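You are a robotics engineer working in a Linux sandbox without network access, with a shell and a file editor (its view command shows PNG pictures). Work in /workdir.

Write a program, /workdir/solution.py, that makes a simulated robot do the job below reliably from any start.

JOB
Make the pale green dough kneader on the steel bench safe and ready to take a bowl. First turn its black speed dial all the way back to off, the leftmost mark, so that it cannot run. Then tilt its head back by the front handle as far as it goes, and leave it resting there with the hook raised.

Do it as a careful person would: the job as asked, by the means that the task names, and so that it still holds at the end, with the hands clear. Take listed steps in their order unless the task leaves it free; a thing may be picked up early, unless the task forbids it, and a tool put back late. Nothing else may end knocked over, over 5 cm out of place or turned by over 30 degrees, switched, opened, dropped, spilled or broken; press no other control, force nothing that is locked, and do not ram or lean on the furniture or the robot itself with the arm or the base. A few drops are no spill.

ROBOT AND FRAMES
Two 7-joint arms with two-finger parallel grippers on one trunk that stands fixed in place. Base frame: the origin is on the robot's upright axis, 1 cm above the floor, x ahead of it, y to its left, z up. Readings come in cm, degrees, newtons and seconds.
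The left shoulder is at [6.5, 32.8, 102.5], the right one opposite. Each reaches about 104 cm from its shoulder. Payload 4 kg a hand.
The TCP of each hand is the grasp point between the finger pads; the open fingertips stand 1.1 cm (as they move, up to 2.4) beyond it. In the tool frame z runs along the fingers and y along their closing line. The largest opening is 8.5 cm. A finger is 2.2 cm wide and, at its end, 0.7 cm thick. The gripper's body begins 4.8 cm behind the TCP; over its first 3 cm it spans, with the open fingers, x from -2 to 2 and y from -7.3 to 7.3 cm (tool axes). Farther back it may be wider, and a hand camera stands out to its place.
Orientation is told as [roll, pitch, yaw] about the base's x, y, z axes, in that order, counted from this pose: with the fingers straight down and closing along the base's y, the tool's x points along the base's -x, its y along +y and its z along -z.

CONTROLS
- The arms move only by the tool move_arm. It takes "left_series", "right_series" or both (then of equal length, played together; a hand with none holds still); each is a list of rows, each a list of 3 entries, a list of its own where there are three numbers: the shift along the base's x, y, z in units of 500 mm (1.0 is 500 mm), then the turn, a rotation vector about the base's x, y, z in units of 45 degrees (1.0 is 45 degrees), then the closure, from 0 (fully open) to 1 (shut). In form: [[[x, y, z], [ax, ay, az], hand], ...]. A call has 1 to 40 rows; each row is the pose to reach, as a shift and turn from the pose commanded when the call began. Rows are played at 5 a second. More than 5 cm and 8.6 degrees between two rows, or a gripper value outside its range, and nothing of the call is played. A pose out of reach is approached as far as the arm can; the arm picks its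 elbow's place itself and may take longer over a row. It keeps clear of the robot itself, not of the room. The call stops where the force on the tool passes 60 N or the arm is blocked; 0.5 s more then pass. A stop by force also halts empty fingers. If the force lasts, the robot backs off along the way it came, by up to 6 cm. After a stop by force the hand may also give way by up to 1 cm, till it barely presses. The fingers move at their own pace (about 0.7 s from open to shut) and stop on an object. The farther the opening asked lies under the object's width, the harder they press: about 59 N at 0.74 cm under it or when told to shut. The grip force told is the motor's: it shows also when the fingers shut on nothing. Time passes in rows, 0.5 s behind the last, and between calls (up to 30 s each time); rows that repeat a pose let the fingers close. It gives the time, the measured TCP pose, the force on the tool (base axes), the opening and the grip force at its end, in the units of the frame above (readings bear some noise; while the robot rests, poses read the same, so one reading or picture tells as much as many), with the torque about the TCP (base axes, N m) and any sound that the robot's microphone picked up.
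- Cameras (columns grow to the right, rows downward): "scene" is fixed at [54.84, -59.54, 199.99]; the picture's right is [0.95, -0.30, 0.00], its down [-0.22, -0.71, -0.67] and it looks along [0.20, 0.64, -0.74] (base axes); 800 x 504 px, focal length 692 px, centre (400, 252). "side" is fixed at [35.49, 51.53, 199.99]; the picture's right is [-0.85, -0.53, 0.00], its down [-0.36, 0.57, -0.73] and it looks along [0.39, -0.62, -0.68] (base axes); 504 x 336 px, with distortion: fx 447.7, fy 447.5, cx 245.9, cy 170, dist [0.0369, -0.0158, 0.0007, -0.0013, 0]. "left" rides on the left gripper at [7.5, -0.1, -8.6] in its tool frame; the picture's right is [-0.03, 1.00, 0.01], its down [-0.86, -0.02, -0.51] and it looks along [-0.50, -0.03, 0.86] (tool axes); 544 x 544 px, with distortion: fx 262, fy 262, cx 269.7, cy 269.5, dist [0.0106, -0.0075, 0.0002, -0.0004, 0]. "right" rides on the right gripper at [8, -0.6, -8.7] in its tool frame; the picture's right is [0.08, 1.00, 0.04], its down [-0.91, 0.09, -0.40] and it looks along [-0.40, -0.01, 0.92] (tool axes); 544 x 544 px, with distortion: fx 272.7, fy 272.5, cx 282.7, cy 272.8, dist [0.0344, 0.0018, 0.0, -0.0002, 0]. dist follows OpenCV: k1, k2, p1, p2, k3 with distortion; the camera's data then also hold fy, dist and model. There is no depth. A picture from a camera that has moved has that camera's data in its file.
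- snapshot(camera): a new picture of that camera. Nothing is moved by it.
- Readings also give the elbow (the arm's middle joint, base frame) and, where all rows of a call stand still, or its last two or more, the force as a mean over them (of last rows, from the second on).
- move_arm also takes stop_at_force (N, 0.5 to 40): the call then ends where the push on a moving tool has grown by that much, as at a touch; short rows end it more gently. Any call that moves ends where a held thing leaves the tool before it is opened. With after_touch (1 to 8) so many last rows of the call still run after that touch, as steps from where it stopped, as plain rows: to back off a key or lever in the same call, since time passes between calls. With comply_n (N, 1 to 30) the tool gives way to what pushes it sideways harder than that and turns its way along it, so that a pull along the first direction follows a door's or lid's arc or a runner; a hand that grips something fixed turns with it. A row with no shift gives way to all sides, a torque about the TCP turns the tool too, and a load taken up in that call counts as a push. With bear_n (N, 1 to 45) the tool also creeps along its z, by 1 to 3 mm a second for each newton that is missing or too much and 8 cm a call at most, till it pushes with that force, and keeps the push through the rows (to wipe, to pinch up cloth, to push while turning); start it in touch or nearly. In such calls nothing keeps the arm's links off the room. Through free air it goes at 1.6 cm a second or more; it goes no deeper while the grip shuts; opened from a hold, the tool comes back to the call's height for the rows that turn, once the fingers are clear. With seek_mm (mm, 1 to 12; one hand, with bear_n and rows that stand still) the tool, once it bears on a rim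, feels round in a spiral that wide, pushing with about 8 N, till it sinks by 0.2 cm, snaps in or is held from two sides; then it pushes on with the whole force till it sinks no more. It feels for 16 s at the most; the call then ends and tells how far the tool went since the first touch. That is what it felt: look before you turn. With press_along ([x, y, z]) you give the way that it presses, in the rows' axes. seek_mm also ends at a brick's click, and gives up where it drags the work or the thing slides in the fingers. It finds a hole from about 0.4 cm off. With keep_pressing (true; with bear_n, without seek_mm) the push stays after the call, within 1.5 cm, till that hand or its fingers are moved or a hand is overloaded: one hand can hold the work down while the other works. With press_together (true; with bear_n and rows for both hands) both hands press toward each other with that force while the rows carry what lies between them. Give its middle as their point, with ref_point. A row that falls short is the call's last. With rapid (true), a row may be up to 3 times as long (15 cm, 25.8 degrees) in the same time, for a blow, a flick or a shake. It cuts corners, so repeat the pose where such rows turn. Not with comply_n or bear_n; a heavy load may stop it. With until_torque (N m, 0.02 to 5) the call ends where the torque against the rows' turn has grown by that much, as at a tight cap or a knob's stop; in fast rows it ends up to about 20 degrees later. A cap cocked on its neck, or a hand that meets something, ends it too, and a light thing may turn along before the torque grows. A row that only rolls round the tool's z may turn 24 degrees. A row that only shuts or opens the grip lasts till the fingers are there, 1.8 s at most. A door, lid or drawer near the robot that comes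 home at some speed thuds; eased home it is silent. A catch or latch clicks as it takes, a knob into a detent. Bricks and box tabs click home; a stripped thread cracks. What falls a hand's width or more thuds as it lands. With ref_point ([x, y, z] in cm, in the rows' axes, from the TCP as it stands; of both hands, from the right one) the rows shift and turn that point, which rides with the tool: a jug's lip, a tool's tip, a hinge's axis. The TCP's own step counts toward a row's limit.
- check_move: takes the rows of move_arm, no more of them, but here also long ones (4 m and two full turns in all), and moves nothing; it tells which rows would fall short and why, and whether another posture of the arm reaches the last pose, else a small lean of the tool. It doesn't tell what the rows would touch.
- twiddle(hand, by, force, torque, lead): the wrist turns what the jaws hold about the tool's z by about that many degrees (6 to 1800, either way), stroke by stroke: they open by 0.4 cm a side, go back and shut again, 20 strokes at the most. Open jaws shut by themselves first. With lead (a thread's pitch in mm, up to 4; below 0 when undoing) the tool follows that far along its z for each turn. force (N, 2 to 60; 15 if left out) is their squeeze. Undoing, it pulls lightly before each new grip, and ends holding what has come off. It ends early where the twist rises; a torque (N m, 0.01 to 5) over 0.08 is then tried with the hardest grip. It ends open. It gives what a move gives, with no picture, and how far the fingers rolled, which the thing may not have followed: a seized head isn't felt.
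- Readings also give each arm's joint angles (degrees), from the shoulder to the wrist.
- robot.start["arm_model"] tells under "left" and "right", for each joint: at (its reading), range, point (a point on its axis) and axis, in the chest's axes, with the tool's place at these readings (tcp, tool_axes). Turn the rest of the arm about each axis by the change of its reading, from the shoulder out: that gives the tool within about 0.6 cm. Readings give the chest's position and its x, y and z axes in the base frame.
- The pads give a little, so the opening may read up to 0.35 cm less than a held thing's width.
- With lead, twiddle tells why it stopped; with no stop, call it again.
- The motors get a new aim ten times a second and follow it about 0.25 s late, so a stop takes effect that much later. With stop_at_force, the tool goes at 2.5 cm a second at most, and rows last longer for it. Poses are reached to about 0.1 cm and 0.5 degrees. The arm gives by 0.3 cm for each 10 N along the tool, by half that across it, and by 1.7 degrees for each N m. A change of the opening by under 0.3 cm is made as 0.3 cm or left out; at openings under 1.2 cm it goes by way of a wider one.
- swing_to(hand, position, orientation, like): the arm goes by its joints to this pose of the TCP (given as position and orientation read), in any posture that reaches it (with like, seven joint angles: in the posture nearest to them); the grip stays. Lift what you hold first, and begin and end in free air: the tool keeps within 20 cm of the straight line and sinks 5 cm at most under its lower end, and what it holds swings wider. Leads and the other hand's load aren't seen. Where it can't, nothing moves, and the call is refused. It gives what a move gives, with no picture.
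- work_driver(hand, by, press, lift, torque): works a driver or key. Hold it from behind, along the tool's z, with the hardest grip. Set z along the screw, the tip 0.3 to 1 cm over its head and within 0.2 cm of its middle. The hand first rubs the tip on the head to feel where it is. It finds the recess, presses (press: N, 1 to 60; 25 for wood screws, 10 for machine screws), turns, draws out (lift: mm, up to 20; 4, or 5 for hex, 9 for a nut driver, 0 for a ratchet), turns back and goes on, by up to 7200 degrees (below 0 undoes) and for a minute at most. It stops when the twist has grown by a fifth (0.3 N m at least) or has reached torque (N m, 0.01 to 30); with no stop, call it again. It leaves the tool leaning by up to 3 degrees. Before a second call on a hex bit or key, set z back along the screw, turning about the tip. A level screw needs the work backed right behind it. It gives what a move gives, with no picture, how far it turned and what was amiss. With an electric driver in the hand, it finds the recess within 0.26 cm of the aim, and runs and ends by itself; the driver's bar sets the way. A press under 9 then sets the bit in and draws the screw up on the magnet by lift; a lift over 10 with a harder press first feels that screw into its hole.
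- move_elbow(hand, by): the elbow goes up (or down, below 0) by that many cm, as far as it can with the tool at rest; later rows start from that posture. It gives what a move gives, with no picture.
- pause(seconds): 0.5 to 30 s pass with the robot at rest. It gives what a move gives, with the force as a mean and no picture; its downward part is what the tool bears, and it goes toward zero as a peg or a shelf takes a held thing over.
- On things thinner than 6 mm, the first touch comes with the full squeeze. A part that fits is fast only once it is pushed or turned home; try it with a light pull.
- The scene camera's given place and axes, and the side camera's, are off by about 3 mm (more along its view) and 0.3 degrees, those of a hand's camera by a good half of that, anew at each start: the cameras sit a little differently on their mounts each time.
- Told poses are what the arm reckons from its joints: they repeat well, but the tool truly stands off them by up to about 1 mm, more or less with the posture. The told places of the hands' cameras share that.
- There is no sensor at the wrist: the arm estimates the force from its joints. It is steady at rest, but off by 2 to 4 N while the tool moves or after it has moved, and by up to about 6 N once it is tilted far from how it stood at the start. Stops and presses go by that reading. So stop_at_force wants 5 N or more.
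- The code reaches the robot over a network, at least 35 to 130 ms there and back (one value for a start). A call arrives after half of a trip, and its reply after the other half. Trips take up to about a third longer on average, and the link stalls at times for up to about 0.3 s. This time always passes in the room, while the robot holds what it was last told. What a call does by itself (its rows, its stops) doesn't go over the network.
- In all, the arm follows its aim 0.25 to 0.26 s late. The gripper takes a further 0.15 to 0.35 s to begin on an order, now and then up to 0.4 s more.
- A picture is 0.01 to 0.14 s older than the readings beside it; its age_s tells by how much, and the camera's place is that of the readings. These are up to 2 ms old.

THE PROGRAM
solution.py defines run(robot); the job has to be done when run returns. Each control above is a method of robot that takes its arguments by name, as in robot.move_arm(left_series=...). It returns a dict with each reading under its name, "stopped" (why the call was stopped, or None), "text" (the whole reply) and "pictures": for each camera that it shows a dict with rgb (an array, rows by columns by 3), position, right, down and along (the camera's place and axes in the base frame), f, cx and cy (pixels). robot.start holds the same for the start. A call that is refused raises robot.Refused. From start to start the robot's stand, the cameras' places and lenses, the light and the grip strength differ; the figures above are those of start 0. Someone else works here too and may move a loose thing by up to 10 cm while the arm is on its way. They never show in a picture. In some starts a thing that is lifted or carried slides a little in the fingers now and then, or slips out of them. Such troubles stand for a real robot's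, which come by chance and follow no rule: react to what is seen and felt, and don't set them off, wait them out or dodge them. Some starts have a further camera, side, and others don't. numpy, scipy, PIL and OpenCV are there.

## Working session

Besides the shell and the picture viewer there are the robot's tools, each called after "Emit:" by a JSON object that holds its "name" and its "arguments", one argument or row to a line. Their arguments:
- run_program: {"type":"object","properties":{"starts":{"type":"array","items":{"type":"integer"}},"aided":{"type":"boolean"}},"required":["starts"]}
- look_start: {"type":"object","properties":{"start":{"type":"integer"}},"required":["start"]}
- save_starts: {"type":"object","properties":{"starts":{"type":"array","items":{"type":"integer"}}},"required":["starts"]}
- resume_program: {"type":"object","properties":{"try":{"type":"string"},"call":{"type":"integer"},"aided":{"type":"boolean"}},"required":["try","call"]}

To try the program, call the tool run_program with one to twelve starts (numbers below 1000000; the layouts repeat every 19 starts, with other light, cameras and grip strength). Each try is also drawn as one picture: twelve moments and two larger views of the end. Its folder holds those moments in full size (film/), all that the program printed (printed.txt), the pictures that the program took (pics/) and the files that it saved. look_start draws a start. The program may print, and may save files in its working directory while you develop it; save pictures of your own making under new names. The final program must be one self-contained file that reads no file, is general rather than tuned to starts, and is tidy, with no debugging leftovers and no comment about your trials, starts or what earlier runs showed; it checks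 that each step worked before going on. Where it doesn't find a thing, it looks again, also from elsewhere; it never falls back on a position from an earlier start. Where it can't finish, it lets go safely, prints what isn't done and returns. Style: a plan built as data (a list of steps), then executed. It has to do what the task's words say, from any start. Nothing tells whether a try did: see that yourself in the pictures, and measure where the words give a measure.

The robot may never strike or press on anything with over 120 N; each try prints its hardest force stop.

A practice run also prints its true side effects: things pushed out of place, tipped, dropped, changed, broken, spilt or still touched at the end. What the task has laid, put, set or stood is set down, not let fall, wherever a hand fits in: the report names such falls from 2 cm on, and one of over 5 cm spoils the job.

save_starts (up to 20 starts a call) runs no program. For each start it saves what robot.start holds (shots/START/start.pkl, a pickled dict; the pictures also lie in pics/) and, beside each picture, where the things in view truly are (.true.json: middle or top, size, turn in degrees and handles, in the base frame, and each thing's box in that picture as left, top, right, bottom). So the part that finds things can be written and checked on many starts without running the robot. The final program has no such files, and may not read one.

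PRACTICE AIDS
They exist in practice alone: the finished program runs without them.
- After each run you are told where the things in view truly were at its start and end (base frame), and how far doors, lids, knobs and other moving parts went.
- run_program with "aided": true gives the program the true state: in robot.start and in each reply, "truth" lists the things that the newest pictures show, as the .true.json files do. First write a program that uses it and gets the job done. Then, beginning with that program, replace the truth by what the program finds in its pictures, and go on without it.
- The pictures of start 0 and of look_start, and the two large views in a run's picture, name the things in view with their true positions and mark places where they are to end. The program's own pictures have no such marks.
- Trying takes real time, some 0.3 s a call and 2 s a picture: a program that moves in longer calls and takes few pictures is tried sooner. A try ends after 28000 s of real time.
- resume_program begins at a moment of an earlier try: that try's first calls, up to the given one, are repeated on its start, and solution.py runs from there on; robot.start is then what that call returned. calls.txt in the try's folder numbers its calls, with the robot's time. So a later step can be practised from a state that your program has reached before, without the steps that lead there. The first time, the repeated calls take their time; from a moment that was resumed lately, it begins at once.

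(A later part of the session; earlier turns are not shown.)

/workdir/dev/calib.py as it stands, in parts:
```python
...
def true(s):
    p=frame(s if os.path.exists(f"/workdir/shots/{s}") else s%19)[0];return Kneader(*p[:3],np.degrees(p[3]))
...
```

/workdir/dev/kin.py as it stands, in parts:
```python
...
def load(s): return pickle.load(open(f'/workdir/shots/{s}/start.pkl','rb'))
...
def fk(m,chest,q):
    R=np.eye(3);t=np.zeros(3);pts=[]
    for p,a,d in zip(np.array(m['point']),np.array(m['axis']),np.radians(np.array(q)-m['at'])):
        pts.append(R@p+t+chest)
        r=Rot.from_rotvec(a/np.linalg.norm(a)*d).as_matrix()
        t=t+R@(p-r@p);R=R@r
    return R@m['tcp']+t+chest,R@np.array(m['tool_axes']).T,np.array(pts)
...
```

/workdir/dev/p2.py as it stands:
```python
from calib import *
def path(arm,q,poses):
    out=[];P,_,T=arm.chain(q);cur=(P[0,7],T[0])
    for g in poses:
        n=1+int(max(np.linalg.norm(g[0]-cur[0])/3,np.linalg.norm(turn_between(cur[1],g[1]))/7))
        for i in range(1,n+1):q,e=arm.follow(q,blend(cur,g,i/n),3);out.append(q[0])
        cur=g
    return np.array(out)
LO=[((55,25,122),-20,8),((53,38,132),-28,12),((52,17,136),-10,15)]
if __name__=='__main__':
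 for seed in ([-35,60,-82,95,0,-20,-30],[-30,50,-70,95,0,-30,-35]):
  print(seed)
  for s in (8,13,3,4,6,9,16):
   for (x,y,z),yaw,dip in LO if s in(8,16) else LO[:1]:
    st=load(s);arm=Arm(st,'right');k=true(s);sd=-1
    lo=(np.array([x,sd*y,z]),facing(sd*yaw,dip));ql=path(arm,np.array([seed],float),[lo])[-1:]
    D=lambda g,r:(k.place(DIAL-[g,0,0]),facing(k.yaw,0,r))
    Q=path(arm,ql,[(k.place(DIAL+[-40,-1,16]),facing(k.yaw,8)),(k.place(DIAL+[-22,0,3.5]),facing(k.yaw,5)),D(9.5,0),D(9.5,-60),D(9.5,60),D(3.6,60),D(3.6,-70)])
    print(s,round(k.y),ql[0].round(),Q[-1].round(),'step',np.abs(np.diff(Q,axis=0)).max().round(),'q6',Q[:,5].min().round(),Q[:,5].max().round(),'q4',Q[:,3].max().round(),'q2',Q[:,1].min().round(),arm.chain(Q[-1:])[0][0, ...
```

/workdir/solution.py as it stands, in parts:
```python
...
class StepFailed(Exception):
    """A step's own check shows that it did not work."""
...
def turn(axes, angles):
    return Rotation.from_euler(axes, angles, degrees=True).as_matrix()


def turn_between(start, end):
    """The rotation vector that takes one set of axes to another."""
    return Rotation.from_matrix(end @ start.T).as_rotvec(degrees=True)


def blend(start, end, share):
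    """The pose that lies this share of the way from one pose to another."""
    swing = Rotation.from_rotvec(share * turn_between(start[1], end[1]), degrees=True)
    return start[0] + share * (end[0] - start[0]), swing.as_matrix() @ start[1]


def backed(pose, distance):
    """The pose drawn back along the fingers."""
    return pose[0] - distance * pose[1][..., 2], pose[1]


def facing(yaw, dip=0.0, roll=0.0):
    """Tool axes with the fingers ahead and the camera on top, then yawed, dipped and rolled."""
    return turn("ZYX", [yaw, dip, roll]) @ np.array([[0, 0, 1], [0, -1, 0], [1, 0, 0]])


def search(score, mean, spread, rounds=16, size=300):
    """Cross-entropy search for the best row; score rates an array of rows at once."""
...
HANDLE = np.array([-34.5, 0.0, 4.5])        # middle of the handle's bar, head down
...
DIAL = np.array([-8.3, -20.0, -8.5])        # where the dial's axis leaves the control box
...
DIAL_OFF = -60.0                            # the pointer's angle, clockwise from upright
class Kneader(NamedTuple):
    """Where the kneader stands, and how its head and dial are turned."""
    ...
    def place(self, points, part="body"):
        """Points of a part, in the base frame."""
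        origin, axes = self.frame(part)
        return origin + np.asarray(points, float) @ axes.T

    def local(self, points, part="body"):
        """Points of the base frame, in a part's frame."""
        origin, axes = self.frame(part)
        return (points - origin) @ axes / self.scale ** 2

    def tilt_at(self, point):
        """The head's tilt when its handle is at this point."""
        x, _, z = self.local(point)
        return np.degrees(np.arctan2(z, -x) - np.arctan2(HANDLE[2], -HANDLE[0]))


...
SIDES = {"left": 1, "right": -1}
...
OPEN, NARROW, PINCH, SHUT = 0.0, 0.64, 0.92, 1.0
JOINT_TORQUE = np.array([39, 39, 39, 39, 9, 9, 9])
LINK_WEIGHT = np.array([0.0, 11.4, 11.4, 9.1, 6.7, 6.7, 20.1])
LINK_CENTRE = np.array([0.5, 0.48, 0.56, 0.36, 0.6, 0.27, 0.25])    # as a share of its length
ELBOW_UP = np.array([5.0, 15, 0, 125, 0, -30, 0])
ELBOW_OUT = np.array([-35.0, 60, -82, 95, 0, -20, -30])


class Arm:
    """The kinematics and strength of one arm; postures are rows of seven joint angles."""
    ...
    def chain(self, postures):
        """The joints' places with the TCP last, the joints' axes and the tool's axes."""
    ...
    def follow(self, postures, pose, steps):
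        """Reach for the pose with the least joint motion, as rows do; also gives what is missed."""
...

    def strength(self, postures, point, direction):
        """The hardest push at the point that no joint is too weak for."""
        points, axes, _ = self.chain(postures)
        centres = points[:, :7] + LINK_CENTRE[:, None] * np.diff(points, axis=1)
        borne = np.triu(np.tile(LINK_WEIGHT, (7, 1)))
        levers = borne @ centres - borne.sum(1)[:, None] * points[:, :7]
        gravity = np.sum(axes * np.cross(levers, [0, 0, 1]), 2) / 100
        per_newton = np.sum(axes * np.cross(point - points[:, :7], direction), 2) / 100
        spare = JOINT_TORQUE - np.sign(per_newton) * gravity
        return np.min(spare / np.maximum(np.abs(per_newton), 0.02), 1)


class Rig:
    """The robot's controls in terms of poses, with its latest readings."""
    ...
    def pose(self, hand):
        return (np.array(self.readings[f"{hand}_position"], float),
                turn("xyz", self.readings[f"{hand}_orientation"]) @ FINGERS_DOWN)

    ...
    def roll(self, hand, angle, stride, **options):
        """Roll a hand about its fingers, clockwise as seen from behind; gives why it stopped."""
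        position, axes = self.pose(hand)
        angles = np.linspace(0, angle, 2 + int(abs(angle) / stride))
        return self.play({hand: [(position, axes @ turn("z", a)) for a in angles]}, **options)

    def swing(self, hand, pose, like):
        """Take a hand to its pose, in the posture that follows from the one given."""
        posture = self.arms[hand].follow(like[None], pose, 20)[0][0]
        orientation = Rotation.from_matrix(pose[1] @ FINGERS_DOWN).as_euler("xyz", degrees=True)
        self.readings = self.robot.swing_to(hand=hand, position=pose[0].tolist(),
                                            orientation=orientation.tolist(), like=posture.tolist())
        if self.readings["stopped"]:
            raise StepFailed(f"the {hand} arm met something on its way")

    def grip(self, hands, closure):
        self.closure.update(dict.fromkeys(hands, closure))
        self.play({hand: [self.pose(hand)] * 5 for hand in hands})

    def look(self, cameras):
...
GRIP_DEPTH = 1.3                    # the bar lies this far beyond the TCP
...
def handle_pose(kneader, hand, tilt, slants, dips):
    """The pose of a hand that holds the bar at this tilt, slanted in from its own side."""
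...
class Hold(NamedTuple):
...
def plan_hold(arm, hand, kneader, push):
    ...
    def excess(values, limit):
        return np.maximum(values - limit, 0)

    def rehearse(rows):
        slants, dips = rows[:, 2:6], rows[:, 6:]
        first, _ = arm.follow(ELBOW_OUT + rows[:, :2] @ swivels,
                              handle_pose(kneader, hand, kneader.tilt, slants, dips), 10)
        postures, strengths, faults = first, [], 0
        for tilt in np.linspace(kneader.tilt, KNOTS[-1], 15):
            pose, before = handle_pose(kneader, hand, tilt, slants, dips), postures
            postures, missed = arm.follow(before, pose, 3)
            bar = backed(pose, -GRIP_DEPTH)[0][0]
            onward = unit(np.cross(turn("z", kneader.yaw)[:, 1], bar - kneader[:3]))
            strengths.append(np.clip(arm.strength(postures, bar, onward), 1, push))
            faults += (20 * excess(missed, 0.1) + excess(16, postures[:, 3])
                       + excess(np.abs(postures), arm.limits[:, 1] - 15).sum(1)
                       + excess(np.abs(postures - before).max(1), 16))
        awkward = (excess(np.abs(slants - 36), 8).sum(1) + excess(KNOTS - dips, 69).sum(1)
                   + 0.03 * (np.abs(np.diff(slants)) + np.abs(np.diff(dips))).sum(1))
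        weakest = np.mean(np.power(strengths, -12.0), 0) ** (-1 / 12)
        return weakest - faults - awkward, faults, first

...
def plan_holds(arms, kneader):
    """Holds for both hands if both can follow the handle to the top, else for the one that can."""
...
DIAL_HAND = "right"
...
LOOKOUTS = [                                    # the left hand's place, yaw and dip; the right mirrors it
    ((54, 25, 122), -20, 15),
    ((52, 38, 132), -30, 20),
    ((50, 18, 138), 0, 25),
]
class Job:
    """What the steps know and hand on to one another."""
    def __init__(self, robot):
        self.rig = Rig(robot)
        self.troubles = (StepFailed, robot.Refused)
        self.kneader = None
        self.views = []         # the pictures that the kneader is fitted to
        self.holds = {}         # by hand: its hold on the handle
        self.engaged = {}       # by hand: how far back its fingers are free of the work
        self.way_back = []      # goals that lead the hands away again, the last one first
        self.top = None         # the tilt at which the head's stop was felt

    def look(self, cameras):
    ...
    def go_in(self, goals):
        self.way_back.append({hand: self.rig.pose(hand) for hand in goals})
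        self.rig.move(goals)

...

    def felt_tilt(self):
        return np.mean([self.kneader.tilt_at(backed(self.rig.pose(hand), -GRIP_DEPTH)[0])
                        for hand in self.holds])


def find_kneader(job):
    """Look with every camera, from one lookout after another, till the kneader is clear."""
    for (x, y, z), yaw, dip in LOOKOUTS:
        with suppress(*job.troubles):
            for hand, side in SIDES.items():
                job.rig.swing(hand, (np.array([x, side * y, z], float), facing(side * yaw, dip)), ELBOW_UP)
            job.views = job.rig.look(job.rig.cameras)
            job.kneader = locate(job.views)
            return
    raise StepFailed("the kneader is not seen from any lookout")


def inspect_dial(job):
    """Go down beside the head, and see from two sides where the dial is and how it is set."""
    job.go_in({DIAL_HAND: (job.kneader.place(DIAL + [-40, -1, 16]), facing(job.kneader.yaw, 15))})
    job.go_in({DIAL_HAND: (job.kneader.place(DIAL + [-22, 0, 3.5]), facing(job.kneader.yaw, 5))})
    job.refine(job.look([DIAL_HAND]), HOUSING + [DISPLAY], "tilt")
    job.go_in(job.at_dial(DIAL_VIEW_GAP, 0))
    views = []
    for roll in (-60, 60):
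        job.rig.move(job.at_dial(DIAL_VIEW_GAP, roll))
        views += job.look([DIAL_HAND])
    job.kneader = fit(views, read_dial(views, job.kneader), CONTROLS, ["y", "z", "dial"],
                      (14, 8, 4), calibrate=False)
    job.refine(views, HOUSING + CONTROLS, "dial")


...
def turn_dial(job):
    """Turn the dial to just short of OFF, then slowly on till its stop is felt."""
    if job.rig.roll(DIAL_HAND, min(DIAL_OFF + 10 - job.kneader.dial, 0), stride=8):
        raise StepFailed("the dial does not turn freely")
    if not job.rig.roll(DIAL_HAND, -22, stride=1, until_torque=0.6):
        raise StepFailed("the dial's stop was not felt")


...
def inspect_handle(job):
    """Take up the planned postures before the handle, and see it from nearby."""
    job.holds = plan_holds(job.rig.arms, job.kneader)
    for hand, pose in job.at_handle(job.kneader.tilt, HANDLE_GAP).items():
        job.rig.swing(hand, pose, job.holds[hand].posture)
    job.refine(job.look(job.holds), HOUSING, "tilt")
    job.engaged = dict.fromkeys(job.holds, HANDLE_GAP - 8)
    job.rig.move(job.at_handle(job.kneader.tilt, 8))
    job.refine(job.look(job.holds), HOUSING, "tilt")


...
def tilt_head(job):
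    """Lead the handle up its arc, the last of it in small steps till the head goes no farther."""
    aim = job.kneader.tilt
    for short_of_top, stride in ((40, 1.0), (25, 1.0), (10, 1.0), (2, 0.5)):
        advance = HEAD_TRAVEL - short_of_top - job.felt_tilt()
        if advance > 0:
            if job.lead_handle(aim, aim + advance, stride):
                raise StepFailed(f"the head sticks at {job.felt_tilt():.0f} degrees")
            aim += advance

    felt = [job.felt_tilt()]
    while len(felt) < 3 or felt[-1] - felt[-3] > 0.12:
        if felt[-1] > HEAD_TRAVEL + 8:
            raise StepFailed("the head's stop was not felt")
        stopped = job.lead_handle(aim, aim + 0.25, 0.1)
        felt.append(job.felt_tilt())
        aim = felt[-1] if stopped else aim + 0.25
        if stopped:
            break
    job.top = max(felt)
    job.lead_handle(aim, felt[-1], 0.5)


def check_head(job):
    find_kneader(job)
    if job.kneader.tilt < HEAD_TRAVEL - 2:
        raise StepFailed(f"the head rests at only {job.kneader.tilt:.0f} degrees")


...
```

```bash
cd /workdir/dev && cat > p3.py <<'E'
from p2 import *
import kin
st=load(0);arm=Arm(st,'left');m=st['arm_model']['left'];c=np.array(st['chest position'])
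pos,yaw,dip=(54,25,122),-20,12
def f(q):
    a,b,_=kin.fk(m,c,q);return np.r_[a-pos,turn_between(b,facing(yaw,dip)),(q[1]-55)]
QL=least_squares(f,[-80,50,-110,125,0,-30,50]).x;print(QL.round(),arm.chain(QL[None])[0][0,3].round())
for p,y,d in (((53,38,130),-28,15),((54,17,134),-10,18)):print(path(arm,QL[None],[(np.array(p,float),facing(y,d))])[-1].round())
def dev(arm,a,b,k):
    P=k.local(arm.chain(np.linspace(a,b,21))[0][:,7]);d=P-np.linspace(P[0],P[-1],21);return d[np.linalg.norm(d,axis=1).argmax()].round().astype(int)
for s in (8,13,3,4,6,9,16):
    st=load(s);arm=Arm(st,'right');k=true(s)
    D=lambda g,r:(k.place(DIAL-[g,0,0]),facing(k.yaw,0,r))
    qs=path(arm,np.array([[-10,62,-40,80,-10,-50,45.]]),[(k.place(DIAL+[-38,-2,9]),facing(k.yaw,5))])[-1:]
    Q=path(arm,qs,[(k.place(DIAL+[-22,0,3.5]),facing(k.yaw,5)),D(9.5,0),D(9.5,-60),D(9.5,60),D(3.6,60),D(3.6,-70)])
    print(s,round(k.y),qs[0].round(),Q[-1].round(),'step',np.abs(np.diff(Q,axis=0)).max().round(),'q6',Q[:,5].min().round(),Q[:,5].max().round(),'q4',Q[:,3].max().round(),'q2',Q[:,1].min().round(),arm.chain(Q[-1:])[0][0,3].round(),dev(arm,QL,qs[0],k))
    arms={h:Arm(st,h) for h in SIDES}
    for hand,h in plan_holds(arms,k).items():
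        arm=arms[hand];G=lambda t,g:backed(handle_pose(k,hand,t,h.slants,h.dips),g)
        a=path(arm,h.posture[None],[G(0,20)])[-1];b=path(arm,h.posture[None],[G(t,0) for t in range(0,56,5)]+[G(55,20)])[-1]
        print('   ',hand,a.round(),dev(arm,QL,a,k),b.round(),dev(arm,b,QL,k))
E
python p3.py
```

```text
[ -69.   55. -128.  129.  -66.  -54.  101.] [ 17.  66. 127.]
[ -81.   67. -140.  105. -107.  -55.  159.]
[ -61.   30. -129.  102.  -91.  -64.  108.]
8 -11 [-18.  31. -53. 141. -37. -84.  31.] [  2.  60.  -9.  79. -17. -52.  89.] step 7.0 q6 -84.0 -52.0 q4 137.0 q2 35.0 [ 42. -32. 124.] [ 2  2 -9]
    left [-41.  78. -82. 133.  20. -53. -18.] [5 5 2] [-30.  54. -89.  85.  -4. -19. -22.] [2 2 5]
    right [-62.  86. -96. 139.   2. -40.   0.] [ 4 -3  1] [-54.  53. -95.  85. -31.   1.   1.] [1 2 4]
13 -6 [ -9.  32. -53. 132. -44. -84.  37.] [  7.  62. -10.  70. -25. -48.  97.] step 7.0 q6 -83.0 -48.0 q4 129.0 q2 36.0 [ 43. -29. 122.] [ 2  2 -9]
    left [-46.  68. -83. 134.  13. -53. -27.] [4 4 2] [-32.  52. -88.  86.  -6. -23. -24.] [2 1 4]
    right [-47.  76. -82. 138.  18. -60. -16.] [ 5 -4  1] [-43.  52. -93.  87. -12. -15. -16.] [1 0 4]
3 -1 [-11.  36. -51. 128. -36. -78.  38.] [  9.  67. -10.  58. -24. -40.  98.] step 9.0 q6 -77.0 -40.0 q4 124.0 q2 39.0 [ 44. -28. 119.] [ 2  1 -8]
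    left [-51.  64. -86. 130.   7. -44. -30.] [3 3 2] [-32.  54. -88.  87.  -7. -29. -20.] [2 2 3]
    right [-51.  69. -92. 127.  -1. -38. -19.] [ 3 -2  3] [-33.  51. -88.  86. -15. -26. -15.] [ 2 -1  3]
4 12 [ -3.  37. -54. 130. -38. -84.  38.] [ 15.  66. -12.  64. -23. -45.  98.] step 8.0 q6 -82.0 -45.0 q4 126.0 q2 40.0 [ 43. -23. 120.] [ 2  0 -8]
    left [ -69.   86. -102.  139.  -11.  -34.    6.] [3 2 1] [-58.  44. -87.  83. -51.  12.   7.] [ 2 -3  1]
    right [-39.  82. -85. 134.  18. -53. -11.] [ 5 -5  2] [-31.  57. -93.  84. -10. -12. -12.] [ 2 -1  5]
6 10 [ -4.  36. -53. 127. -39. -80.  40.] [ 14.  67. -12.  59. -25. -41. 101.] step 9.0 q6 -79.0 -41.0 q4 123.0 q2 39.0 [ 44. -24. 119.] [ 2  1 -8]
    left [-63.  83. -99. 137.  -4. -39.  -1.] [3 2 1] [-52.  45. -88.  81. -45.   6.   4.] [ 2 -2  1]
    right [ -36.   71. -114.  125.  -43.  -58.    8.] [ 1 -1  1] [ -23.   58. -101.   87.  -29.  -40.   11.] [ 1 -1  2]
9 12 [  1.  40. -52. 121. -41. -82.  43.] [ 16.  71. -14.  50. -31. -39. 109.] step 10.0 q6 -80.0 -39.0 q4 117.0 q2 43.0 [ 44. -22. 116.] [ 3  0 -8]
    left [-78.  49. -96. 115. -45.   4.  -4.] [ 2 -2  2] [ -49.   57. -103.   91.  -34.  -21.    9.] [ 0 -1  3]
16 20 [  2.  41. -51. 117. -36. -76.  44.] [ 19.  77. -17.  37. -31. -32. 115.] step 12.0 q6 -74.0 -32.0 q4 113.0 q2 44.0 [ 45. -20. 112.] [ 3 -1 -7]
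    left [-88.  39. -98. 117. -56.   7.  -3.] [ 1 -2  1] [ -56.   54. -103.   92.  -42.  -20.   13.] [ 0 -2  2]
```

```bash
cd /workdir && python - <<'E'
s=open('solution.py').read()
def rep(a,b):
    global s
    assert s.count(a)==1,(a,s.count(a))
    s=s.replace(a,b)
rep('''ELBOW_UP = np.array([5.0, 15, 0, 125, 0, -30, 0])
ELBOW_OUT = np.array([-35.0, 60, -82, 95, 0, -20, -30])
''','''LOOKING_POSTURE = np.array([-70.0, 50, -125, 129, -60, -48, 95])
TURNING_POSTURE = np.array([-10.0, 62, -40, 80, -10, -50, 45])
LIFTING_POSTURE = np.array([-35.0, 60, -82, 95, 0, -20, -30])
''')
rep('arm.follow(ELBOW_OUT +','arm.follow(LIFTING_POSTURE +')
rep('''                job.rig.swing(hand, (np.array([x, side * y, z], float), facing(side * yaw, dip)), ELBOW_UP)''',
'''                job.rig.swing(hand, (np.array([x, side * y, z]), facing(side * yaw, dip)), LOOKING_POSTURE)''')
rep('''    def strength(self''','''    def carry(self, posture, pose):
        """The posture that this one becomes when rows take the hand straight to the pose."""
        postures = posture[None]
        points, _, tool = self.chain(postures)
        for share in np.linspace(0, 1, 21):
            postures, _ = self.follow(postures, blend((points[0, 7], tool[0]), pose, share), 3)
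        return postures[0]

    def strength(self''')
rep('posture = self.arms[hand].follow(like[None], pose, 20)[0][0]','posture = self.arms[hand].carry(like, pose)')
rep('''    ((54, 25, 122), -20, 15),
    ((52, 38, 132), -30, 20),
    ((50, 18, 138), 0, 25),''','''    ((54, 25, 122), -20, 12),
    ((54, 36, 128), -35, 12),
    ((54, 18, 134), -10, 18),''')
rep('''    job.go_in({DIAL_HAND: (job.kneader.place(DIAL + [-40, -1, 16]), facing(job.kneader.yaw, 15))})
    job.go_in({DIAL_HAND: (job.kneader.place(DIAL + [-22, 0, 3.5]), facing(job.kneader.yaw, 5))})
''','''    ahead = facing(job.kneader.yaw, 5)
    job.rig.swing(DIAL_HAND, (job.kneader.place(DIAL + [-36, -2, 10]), ahead), TURNING_POSTURE)
    job.go_in({DIAL_HAND: (job.kneader.place(DIAL + [-22, 0, 3.5]), ahead)})
''')
open('solution.py','w').write(s)
E
cp solution.py dev/clean.py
cat > dev/tail.py <<'E'


# ---- development logging
import pickle as _pk
def _log(*a):
    with open('log.txt','a') as f:print(*a,file=f)
_J=[]
_ji=Job.__init__
def _init(self,r):_ji(self,r);_J.append(self)
Job.__init__=_init
def _state(rig,hands,tag):
    r=rig.readings;k=_J[0].kneader;o=[]
    for h in hands:
        p,R=rig.pose(h);F=np.array(r[h+'_force'])
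        if h in _J[0].holds and rig.closure[h]==SHUT:
            b=backed((p,R),-GRIP_DEPTH)[0];t=k.tilt_at(b);v=k.local(b);Fh=F@turn('z',k.yaw)@turn('y',t+7.4)
            o.append(f"{h[0]} th {t:.2f} r {np.hypot(v[0],v[2]):.2f} F {Fh.round().astype(int)} w {r[h+'_grip_width']} g {r[h+'_finger_force']:.0f}")
        else:o.append(f"{h[0]} {p.round(1)} roll {Rotation.from_matrix(R@facing(0).T).as_euler('ZYX',degrees=True)[2]:.1f} F {F.round().astype(int)} T {np.round(r[h+'_wrist_torque'],1)} w {r[h+'_grip_width']} q {np.int32(r[h+'_joint angles'])}")
    _log(tag,r['clock'],' | '.join(o),(r['stopped'] or '')[:110],r.get('heard') or '')
_pl=Rig.play
def _play(self,paths,**o):
    s=_pl(self,paths,**o);_state(self,paths,'play');return s
Rig.play=_play
_sw=Rig.swing
def _swing(self,hand,pose,like):
    try:_sw(self,hand,pose,like)
    except Exception as e:_log('SWINGFAIL',e);raise
    _state(self,[hand],'swing dq %.0f'%np.abs(self.arms[hand].carry(like,pose)-self.readings[hand+'_joint angles']).max())
Rig.swing=_swing
_lk=Rig.look;_n=[0]
def _look(self,c):
    vs=_lk(self,c);_pk.dump([(v.name,v.picture,v.hand_pose) for v in vs],open(f'v{_n[0]}.pkl','wb'));_n[0]+=1;return vs
Rig.look=_look
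_ms=matched_share
def matched_share(v,k,s):
    m=_ms(v,k,s);_log('FIT',_n[0]-1,np.round(k,2).tolist(),round(m,2));return m
_rd=read_dial
def read_dial(v,k):
    k=_rd(v,k);_log('DIAL',round(k.dial,1));return k
E
cat dev/clean.py dev/tail.py > solution.py; python -c "import solution"
```

```text
(no output)
```

Emit:
{"name": "run_program", "arguments": {
  "starts": [3,16]
}}

```text
start 3: the program ran to its end; ended at 170 s after 79 calls; force stops 0; side effects: none; picture: runs/010_start3/film.png
truly, at the start (base frame, cm): kneader speed dial middle [102.2, -20.4, 101.0], turned to 120.0 degrees (shut 0.0, open 120.0); kneader head middle [96.8, -0.1, 113.6], turned to -0.0 degrees (shut 0.0, open 55.0)
truly, at the end (base frame, cm): kneader speed dial middle [102.2, -20.4, 101.0], turned to 0.0 degrees (shut 0.0, open 120.0); kneader head middle [106.9, -0.6, 124.7], turned to 55.0 degrees (shut 0.0, open 55.0); water doser key middle [84.0, 45.6, 122.5], slid to -0.0 (shut 0.0, open 0.4); dough hook middle [90.8, 0.3, 124.4], turned to -0.1 degrees (shut 0.0, open 360.0); water doser dial middle [84.2, 57.6, 121.0], turned to 0.0 degrees (shut 0.0, open 120.0)
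truly, parts that move: kneader speed dial turns from 0 (shut) to 120 (open) degrees: 120 at the start, 0 to 120 on the way, 0 at the end; kneader head turns from 0 (shut) to 55 (open) degrees: -0 at the start, -0 to 55 on the way, 55 at the end; water doser key slides from 0 (shut) to 4 (open) mm: -0 at the start, -0 to -0 on the way, -0 at the end; water doser dial turns from 0 (shut) to 120 (open) degrees: 0 at the start, 0 to 0 on the way, 0 at the end; dough hook turns from 0 (shut) to 360 (open) degrees: -0 at the start, -0.1 to -0 on the way, -0.1 at the end; sieve drawer slides from 0 (shut) to 368 (open) mm: -0 at the start, -0 to -0 on the way, -0 at the end
Done: turn the speed dial to OFF
Done: tilt the head back to its stop

start 16: the program ran to its end; ended at 156 s after 73 calls; force stops 0; side effects: none; picture: runs/010_start16/film.png
truly, at the start (base frame, cm): kneader speed dial middle [103.0, -0.6, 100.8], turned to 120.0 degrees (shut 0.0, open 120.0); kneader head middle [94.2, 18.5, 113.5], turned to -0.0 degrees (shut 0.0, open 55.0)
truly, at the end (base frame, cm): kneader speed dial middle [103.0, -0.6, 100.8], turned to -0.0 degrees (shut 0.0, open 120.0); kneader head middle [104.3, 19.7, 124.6], turned to 55.0 degrees (shut 0.0, open 55.0); dough hook middle [88.3, 17.9, 124.2], turned to -0.1 degrees (shut 0.0, open 360.0); water doser key middle [73.9, 61.4, 122.3], slid to -0.0 (shut 0.0, open 0.4)
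truly, parts that move: kneader speed dial turns from 0 (shut) to 120 (open) degrees: 120 at the start, -0 to 120 on the way, -0 at the end; kneader head turns from 0 (shut) to 55 (open) degrees: -0 at the start, -0 to 55 on the way, 55 at the end; dough hook turns from 0 (shut) to 360 (open) degrees: -0 at the start, -0.1 to -0 on the way, -0.1 at the end; water doser key slides from 0 (shut) to 4 (open) mm: -0 at the start, -0 to -0 on the way, -0 at the end; sieve drawer slides from 0 (shut) to 368 (open) mm: -0 at the start, -0 to -0 on the way, -0 at the end
Done: turn the speed dial to OFF
Done: tilt the head back to its stop
```

```bash
cd /workdir && cut -c1-200 runs/010_start3/log.txt | sed -E 's/ +/ /g'; echo; grep -E " th |FIT|DIAL" runs/010_start16/log.txt | cut -c1-160
```

```text
swing dq 5 13.0 l [ 54. 25. 122.] roll -0.1 F [ 2 -2 2] T [0. 0.1 0.6] w 8.53 q [ -76 47 -123 128 -63 -42 94] 
swing dq 5 23.3 r [ 54. -25. 122.] roll -0.1 F [ 1 -3 -3] T [ 0.3 -0.4 0.5] w 8.53 q [ -76 47 -123 128 -63 -42 94] 
FIT 0 [111.92, -0.85, 109.7, -2.91, 0.07, 0.0, 0.99] 0.72
swing dq 0 30.5 r [ 66.9 -20.4 111.2] roll 0.0 F [ 0 -1 -2] T [-0.2 -0.2 -0. ] w 8.53 q [-11 34 -50 124 -36 -74 39] 
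play 32.3 r [ 80.9 -19. 104.7] roll 0.0 F [ 1 -2 0] T [0. 0.1 0.5] w 8.53 q [ -7 52 -43 100 -26 -66 44] 
FIT 1 [111.84, -0.88, 109.78, -2.87, 0.06, 0.0, 0.99] 0.78
play 36.2 r [ 93.2 -19.8 101.3] roll -0.1 F [ 0 -3 -1] T [-0.3 -0.2 0.6] w 8.53 q [ -4 66 -38 75 -16 -56 44] 
play 38.7 r [ 93.2 -19.8 101.3] roll -60.1 F [ 1 -3 0] T [-0.1 0.2 0.4] w 8.53 q [ 6 61 -15 75 -20 -52 87] 
play 44.0 r [ 93.2 -19.8 101.4] roll 60.1 F [ 2 -2 -3] T [-0.1 -0.4 0.4] w 8.53 q [-12 76 -62 75 -8 -60 4] 
DIAL 67.5
FIT 3 [112.06, -0.96, 109.42, -2.67, 0.06, 59.96, 1.0] 0.75
play 48.8 r [ 95.4 -20.1 100.9] roll 59.9 F [ 0 -3 -1] T [-0.2 -0.2 0.4] w 8.53 q [-11 77 -61 69 -7 -56 4] 
play 51.1 r [ 95.4 -20.1 100.9] roll 59.9 F [ 0 -3 -1] T [-0.2 -0.3 0.4] w 3.05 q [-11 77 -61 69 -8 -56 4] 
play 53.2 r [ 99.3 -20.3 100.9] roll 59.9 F [ 0 -1 -1] T [-0.2 -0.1 0.3] w 3.0 q [ -8 79 -60 58 -8 -48 4] 
play 55.5 r [ 99.3 -20.3 101. ] roll 60.1 F [ 1 0 -2] T [-0. -0.1 0.6] w 1.0 q [ -8 79 -60 58 -8 -49 4] 
play 58.8 r [ 99.3 -20.3 101. ] roll -49.9 F [-2 -3 -1] T [-0.1 -0.7 1. ] w 1.0 q [ 6 67 -16 59 -22 -42 82] click
play 62.0 r [ 99.3 -20.3 101. ] roll -60.2 F [-1 -2 -3] T [-0.1 0.1 -0.3] w 1.0 q [ 7 67 -13 59 -22 -41 90] stopped in row 14 (right hand): the torque grew by the amount asked; the commanded pose
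play 63.8 r [ 99.3 -20.3 101. ] roll -60.2 F [ 0 -2 -2] T [-0.1 -0.3 0.3] w 3.08 q [ 7 67 -13 59 -22 -41 90] 
play 65.3 r [ 93.4 -20. 101. ] roll -60.1 F [ 1 -2 -1] T [-0.1 -0. 0.4] w 3.08 q [ 7 61 -13 75 -21 -51 85] 
play 67.3 r [ 93.4 -20. 101. ] roll -60.1 F [ 1 -2 -1] T [-0.1 -0. 0.3] w 8.53 q [ 7 61 -13 75 -21 -51 85] 
play 70.8 r [ 93.5 -20.1 100.9] roll -0.2 F [ 1 -3 0] T [-0.1 0.4 0.4] w 8.53 q [ -3 66 -37 74 -16 -56 43] 
DIAL -58.5
play 73.5 r [ 80.9 -19.1 104.8] roll -0.2 F [ 0 -1 -2] T [ 0.1 -0.2 0.1] w 8.53 q [ -6 51 -42 101 -26 -65 44] 
play 75.2 r [ 66.8 -20.5 111.2] roll -0.1 F [ 1 -4 1] T [-0. 0.2 0.5] w 8.53 q [-10 33 -49 124 -36 -73 39] 
swing dq 5 76.0 l [ 54. 25. 122.] roll -0.1 F [0 0 1] T [ 0. -0.1 0.1] w 8.53 q [ -76 47 -123 128 -62 -42 94] 
swing dq 5 80.0 r [ 54. -25. 122.] roll 0.1 F [ 2 -4 -2] T [ 0. -0.1 0.4] w 8.53 q [ -76 47 -123 128 -63 -42 94] 
FIT 6 [111.89, -0.85, 109.71, -2.78, 0.13, 0.0, 0.99] 0.71
swing dq 27 93.3 l [ 60.8 15.3 112.2] roll -86.5 F [2 2 1] T [ 0. -0.2 -0.1] w 8.53 q [-46 53 -68 131 25 -54 -52] 
swing dq 1 99.9 r [ 60.9 -14.3 112.9] roll 86.8 F [ 0 -5 -1] T [-0.2 0. 0.2] w 8.53 q [-49 70 -89 129 4 -42 -19] 
FIT 7 [112.17, -1.01, 109.29, -2.88, 0.3, 0.0, 1.0] 0.79
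play 104.3 l [ 70.5 8. 113.1] roll -86.4 F [-1 -1 3] T [0. 0.2 0.3] w 8.53 q [-30 55 -64 112 20 -47 -52] | r [ 70.5 -6.9 113.3] roll 87.1 F [ 1 -3 1] T [-0.1 0.1 0.5] w 8.53 q [-33 70 -85 
FIT 8 [112.21, -1.02, 109.28, -2.89, 0.29, 0.0, 1.0] 0.71
play 108.2 l [ 73. 6.3 113.2] roll -85.9 F [ 2 -2 2] T [-0.1 0.2 0.3] w 8.53 q [-26 57 -63 107 20 -45 -51] | r [ 72.8 -5. 113.6] roll 87.0 F [ 1 -4 -2] T [-0.1 -0.4 0.6] w 8.53 q [-30 71 -
play 110.4 l [ 73. 6.4 113.2] roll -85.9 F [ 1 -1 2] T [-0. 0. 0.3] w 3.05 q [-26 57 -63 107 20 -45 -51] | r [ 72.8 -5. 113.5] roll 87.1 F [ 0 -5 -2] T [-0. -0.2 0.4] w 3.05 q [-30 71 -
play 113.1 l [ 77. 3.4 113.8] roll -86.4 F [0 1 2] T [0. 0. 0.1] w 3.05 q [-21 58 -62 97 19 -40 -51] 
play 115.9 r [ 76.8 -2. 113.9] roll 86.7 F [ 0 -5 -2] T [ 0. -0.2 0.3] w 3.05 q [-24 71 -82 96 3 -33 -19] 
play 118.0 l th 0.27 r 34.75 F [-1 0 2] w 1.2 g 82 | r th 0.28 r 34.76 F [ 1 -4 -2] w 1.2 g 83 
play 121.6 l th 12.12 r 34.69 F [-10 6 -18] w 1.2 g 83 | r th 12.04 r 34.85 F [ -9 -9 -27] w 1.2 g 83 
play 125.7 l th 31.03 r 34.70 F [ -9 5 -21] w 1.2 g 82 | r th 30.85 r 34.83 F [ -5 -11 -23] w 1.2 g 83 
play 129.3 l th 45.62 r 34.80 F [ -5 4 -17] w 1.2 g 83 | r th 45.41 r 34.88 F [ -3 -10 -24] w 1.2 g 82 
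play 132.8 l th 53.53 r 34.86 F [ -7 4 -22] w 1.2 g 82 | r th 53.25 r 34.90 F [ 0 -10 -19] w 1.2 g 82 
play 134.0 l th 54.01 r 34.83 F [ -3 2 -18] w 1.2 g 83 | r th 53.70 r 34.88 F [ 3 -10 -17] w 1.2 g 82 
play 135.2 l th 54.27 r 34.84 F [ -3 0 -18] w 1.2 g 82 | r th 54.00 r 34.91 F [ 2 -10 -16] w 1.2 g 83 
play 136.4 l th 54.54 r 34.83 F [ 0 1 -9] w 1.2 g 83 | r th 54.30 r 34.91 F [ 3 -12 -22] w 1.2 g 83 
play 137.5 l th 54.82 r 34.86 F [ -3 1 -12] w 1.2 g 82 | r th 54.49 r 34.89 F [ 2 -11 -20] w 1.2 g 83 
play 138.7 l th 55.07 r 34.87 F [ -5 2 -13] w 1.2 g 82 | r th 54.79 r 34.91 F [ 1 -12 -22] w 1.2 g 83 
play 139.8 l th 55.35 r 34.87 F [ -2 3 -10] w 1.2 g 83 | r th 55.06 r 34.91 F [ 1 -12 -21] w 1.2 g 84 
play 141.0 l th 55.48 r 34.87 F [ -1 3 -18] w 1.2 g 83 | r th 55.20 r 34.90 F [ 2 -10 -18] w 1.2 g 83 
play 142.2 l th 55.47 r 34.87 F [ -2 4 -22] w 1.2 g 83 | r th 55.20 r 34.90 F [ 3 -15 -28] w 1.2 g 83 
play 143.4 l th 55.50 r 34.87 F [ -4 7 -31] w 1.2 g 83 | r th 55.21 r 34.90 F [ 3 -18 -38] w 1.2 g 82 
play 144.5 l th 55.50 r 34.86 F [-3 -4 8] w 1.2 g 83 | r th 55.19 r 34.90 F [ 4 -6 -9] w 1.2 g 83 
play 146.8 l [ 95.4 2.2 139.9] roll -83.0 F [ 2 -2 1] T [-0. -0.2 0.2] w 3.05 q [ 5 61 -67 20 18 8 -43] | r [ 95.1 -2.8 139.9] roll 82.1 F [ 1 -5 2] T [-0.2 0.1 0.8] w 3.05 q [ 4 58 -
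play 150.9 l [ 78.5 12.3 135.6] roll -83.8 F [3 1 1] T [ 0.3 -0.1 0. ] w 3.05 q [-31 43 -71 85 13 -24 -55] | r [ 78.4 -12.8 136. ] roll 82.1 F [ 2 -4 -2] T [ 0.1 -0.1 0.4] w 3.05 q [-34 51 -86 
play 153.5 l [ 78.6 12.3 135.6] roll -83.8 F [2 1 2] T [ 0.3 -0.1 0. ] w 8.53 q [-31 43 -71 85 13 -24 -55] | r [ 78.3 -12.8 136. ] roll 82.3 F [ 2 -3 -2] T [ 0.1 -0.2 0.3] w 8.53 q [-34 51 -86 
swing dq 5 161.8 l [ 54. 25. 122.] roll 0.1 F [1 0 4] T [0.1 0.1 0.1] w 8.53 q [ -76 47 -123 128 -63 -42 94] 
swing dq 5 168.4 r [ 53.9 -25. 122. ] roll -0.0 F [ 0 -2 -3] T [ 0.1 -0.2 0.4] w 8.53 q [ -76 47 -123 128 -63 -42 94] 
FIT 9 [112.06, -0.85, 109.69, -2.85, 55.3, 0.0, 0.99] 0.68

FIT 0 [109.74, 20.34, 109.61, 6.63, 0.01, 0.0, 1.0] 0.87
FIT 1 [109.77, 20.17, 109.72, 6.48, -0.03, 0.0, 1.0] 0.84
DIAL 57.6
FIT 3 [109.72, 20.28, 109.72, 6.66, -0.03, 59.64, 1.0] 0.87
DIAL -59.8
FIT 6 [109.76, 20.34, 109.59, 6.61, 0.05, 0.0, 1.0] 0.85
FIT 7 [109.57, 20.36, 109.43, 6.65, 0.14, 0.0, 1.0] 0.8
FIT 8 [109.57, 20.38, 109.42, 6.67, 0.15, 0.0, 1.0] 0.74
play 113.9 l th 0.20 r 34.79 F [-1  1  3] w 1.2 g 70  
play 117.5 l th 12.26 r 35.01 F [-11   6 -24] w 1.2 g 69  
play 121.8 l th 30.54 r 34.91 F [ -9   6 -25] w 1.2 g 70  
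play 125.4 l th 45.24 r 34.86 F [ -6   7 -24] w 1.23 g 70  
play 129.2 l th 53.17 r 34.86 F [ -4   7 -23] w 1.23 g 70  
play 130.4 l th 53.62 r 34.86 F [ -3   6 -21] w 1.23 g 70  
play 131.7 l th 53.97 r 34.86 F [ -2   8 -23] w 1.23 g 69  
play 132.9 l th 54.29 r 34.86 F [ -3   5 -21] w 1.23 g 70  
play 134.1 l th 54.53 r 34.88 F [ -3   6 -22] w 1.23 g 69  
play 135.3 l th 54.84 r 34.86 F [ -1   6 -24] w 1.23 g 70  
play 136.5 l th 54.86 r 34.86 F [ -1   7 -28] w 1.23 g 70  
play 137.8 l th 54.86 r 34.86 F [ -2   8 -34] w 1.2 g 70  
play 139.2 l th 54.85 r 34.85 F [-1  1  1] w 1.2 g 69  
FIT 9 [109.67, 20.33, 109.66, 6.78, 55.02, 0.0, 1.0] 0.74
```

View /workdir/runs/010_start16/film.png

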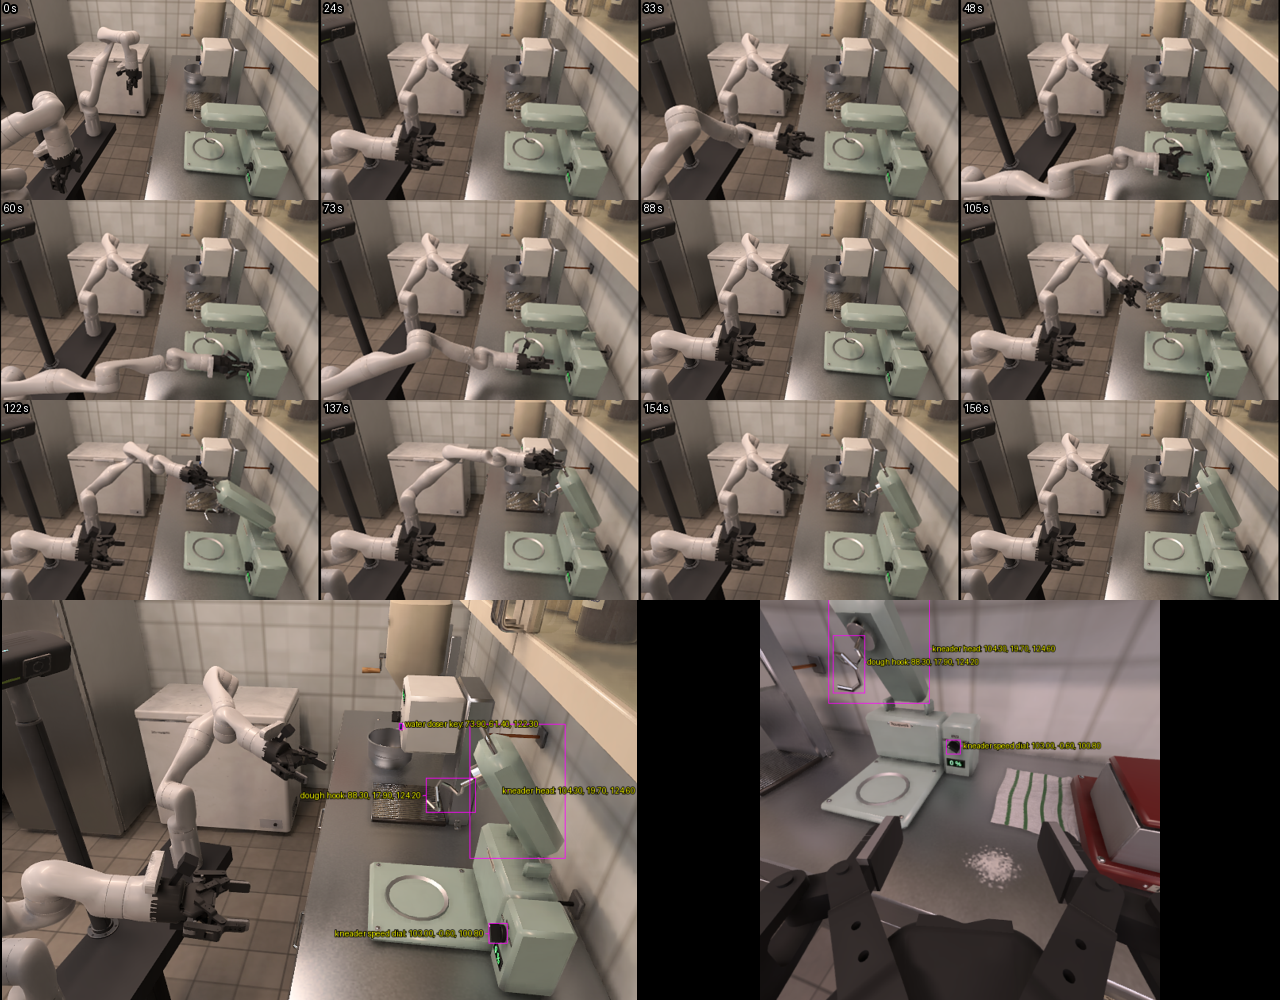

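```bash
cd /workdir && cat > dev/ed.py <<'E'
s=open('/workdir/dev/clean.py').read()
def rep(a,b):
    global s
    assert s.count(a)==1,(a,s.count(a))
    s=s.replace(a,b)
def save():
    open('/workdir/dev/clean.py','w').write(s)
    open('/workdir/solution.py','w').write(s+open('/workdir/dev/tail.py').read())
E
cd dev && python - <<'E'
from ed import rep,save
rep('''        if self.readings["stopped"]:
            raise StepFailed(f"the {hand} arm met something on its way")
''','''        if self.readings["stopped"]:
            raise StepFailed(f"the {hand} arm met something on its way")
        wanted, taken = self.arms[hand].chain(np.array([posture, self.readings[f"{hand}_joint angles"]]))[0]
        rise = float(wanted[ELBOW, 2] - taken[ELBOW, 2])
        if abs(rise) > elbow_play:
            self.readings = self.robot.move_elbow(hand=hand, by=rise)
''')
rep('def swing(self, hand, pose, like):','def swing(self, hand, pose, like, elbow_play=5.0):')
rep('job.rig.swing(hand, pose, job.holds[hand].posture)','job.rig.swing(hand, pose, job.holds[hand].posture, elbow_play=1.0)')
rep('JOINT_TORQUE = np','ELBOW = 3                                       # its index among the joints\nJOINT_TORQUE = np')
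rep('excess(16, postures[:, 3])','excess(16, postures[:, ELBOW])')
rep('''        self.top = None         # the tilt at which the head's stop was felt
''','')
rep('''    job.top = max(felt)
''','')
rep('while len(felt) < 3 or felt[-1] - felt[-3] > 0.12:','while len(felt) < 3 or felt[-1] - felt[-3] > 0.12 or aim < job.kneader.tilt + 1.5:')
rep('HEAD_TRAVEL - 2:','HEAD_TRAVEL - 1.2:')
rep('''    def felt_tilt(self):
''','''    def felt_dial(self):
        """The dial's angle, by the hand that holds it."""
        _, left, up = self.rig.pose(DIAL_HAND)[1][:, 0] @ turn("z", self.kneader.yaw)
        return np.degrees(np.arctan2(-left, up))

    def felt_tilt(self):
        """The head's tilt, by the hands that hold its handle."""
''')
rep('min(DIAL_OFF + 10 - job.kneader.dial, 0)','min(DIAL_OFF + 10 - job.felt_dial(), 0)')
rep('''    if not job.rig.roll(DIAL_HAND, -22, stride=1, until_torque=0.6):
        raise StepFailed("the dial's stop was not felt")''','''    stopped = job.rig.roll(DIAL_HAND, DIAL_OFF - 12 - job.felt_dial(), stride=1, until_torque=0.6)
    if not stopped or job.felt_dial() > DIAL_OFF + 2.5:
        raise StepFailed("the dial's stop was not felt at OFF")''')
t=open('tail.py').read().replace('def _swing(self,hand,pose,like):','def _swing(self,hand,pose,like,**k):').replace('_sw(self,hand,pose,like)','_sw(self,hand,pose,like,**k)');open('tail.py','w').write(t)
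save()
E
cat > summ.py <<'E'
import sys,glob,re,ast
from calib import *
for d in sorted(glob.glob(f'/workdir/runs/{sys.argv[1]}_start*'),key=lambda d:int(d.split('start')[1])):
    s=int(d.split('start')[1]);L=open(d+'/log.txt').read().splitlines();t=true(s)
    fits=[(Kneader(*ast.literal_eval(l[l.index('['):l.index(']')+1])),float(l.split()[-1])) for l in L if l.startswith('FIT')]
    F=[[np.array(x.split(),float) for x in re.findall(r'F \[([^\]]*)\]',l)] for l in L if ' th ' in l]
    th=[float(re.search(r'th (\S+)',l)[1]) for l in L if ' th ' in l]
    tq=[re.search(r'roll (\S+)',l)[1] for l in L if 'torque grew' in l]
    Fd=[np.linalg.norm(np.array(re.search(r'F \[([^\]]*)\]',l)[1].split(),float)) for l in L if l.startswith('play') and re.search(r'w (0\.|1\.)\S* q',l)]
    o=[s,s%19,'m%.2f'%min(m for _,m in fits),len(fits),'dq',[int(l.split()[2]) for l in L if l.startswith('swing')][5:-2],'dial',tq,[l.split()[1] for l in L if l.startswith('DIAL')],'Fd%.0f'%max(Fd+[0])]
    if len(fits)>5:o+=['eD',(fits[2][0].place(DIAL)-t.place(DIAL)).round(1),'eH',(fits[5][0].place(HANDLE,'head')-t.place(HANDLE,'head')).round(1)]
    if len(F)>2:o+=['n',len(F[0]),'fr%.0f'%-sum(f[2] for f in F[2]),'max%.0f'%max(np.linalg.norm(f) for r in F for f in r),'th',max(th),fits[-1][0].tilt]
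    print(*o)
    for l in L:
        if 'SWINGFAIL' in l or ('stopped' in l and 'torque grew' not in l):print('    ',l[:230])
E
```

```text
(no output)
```

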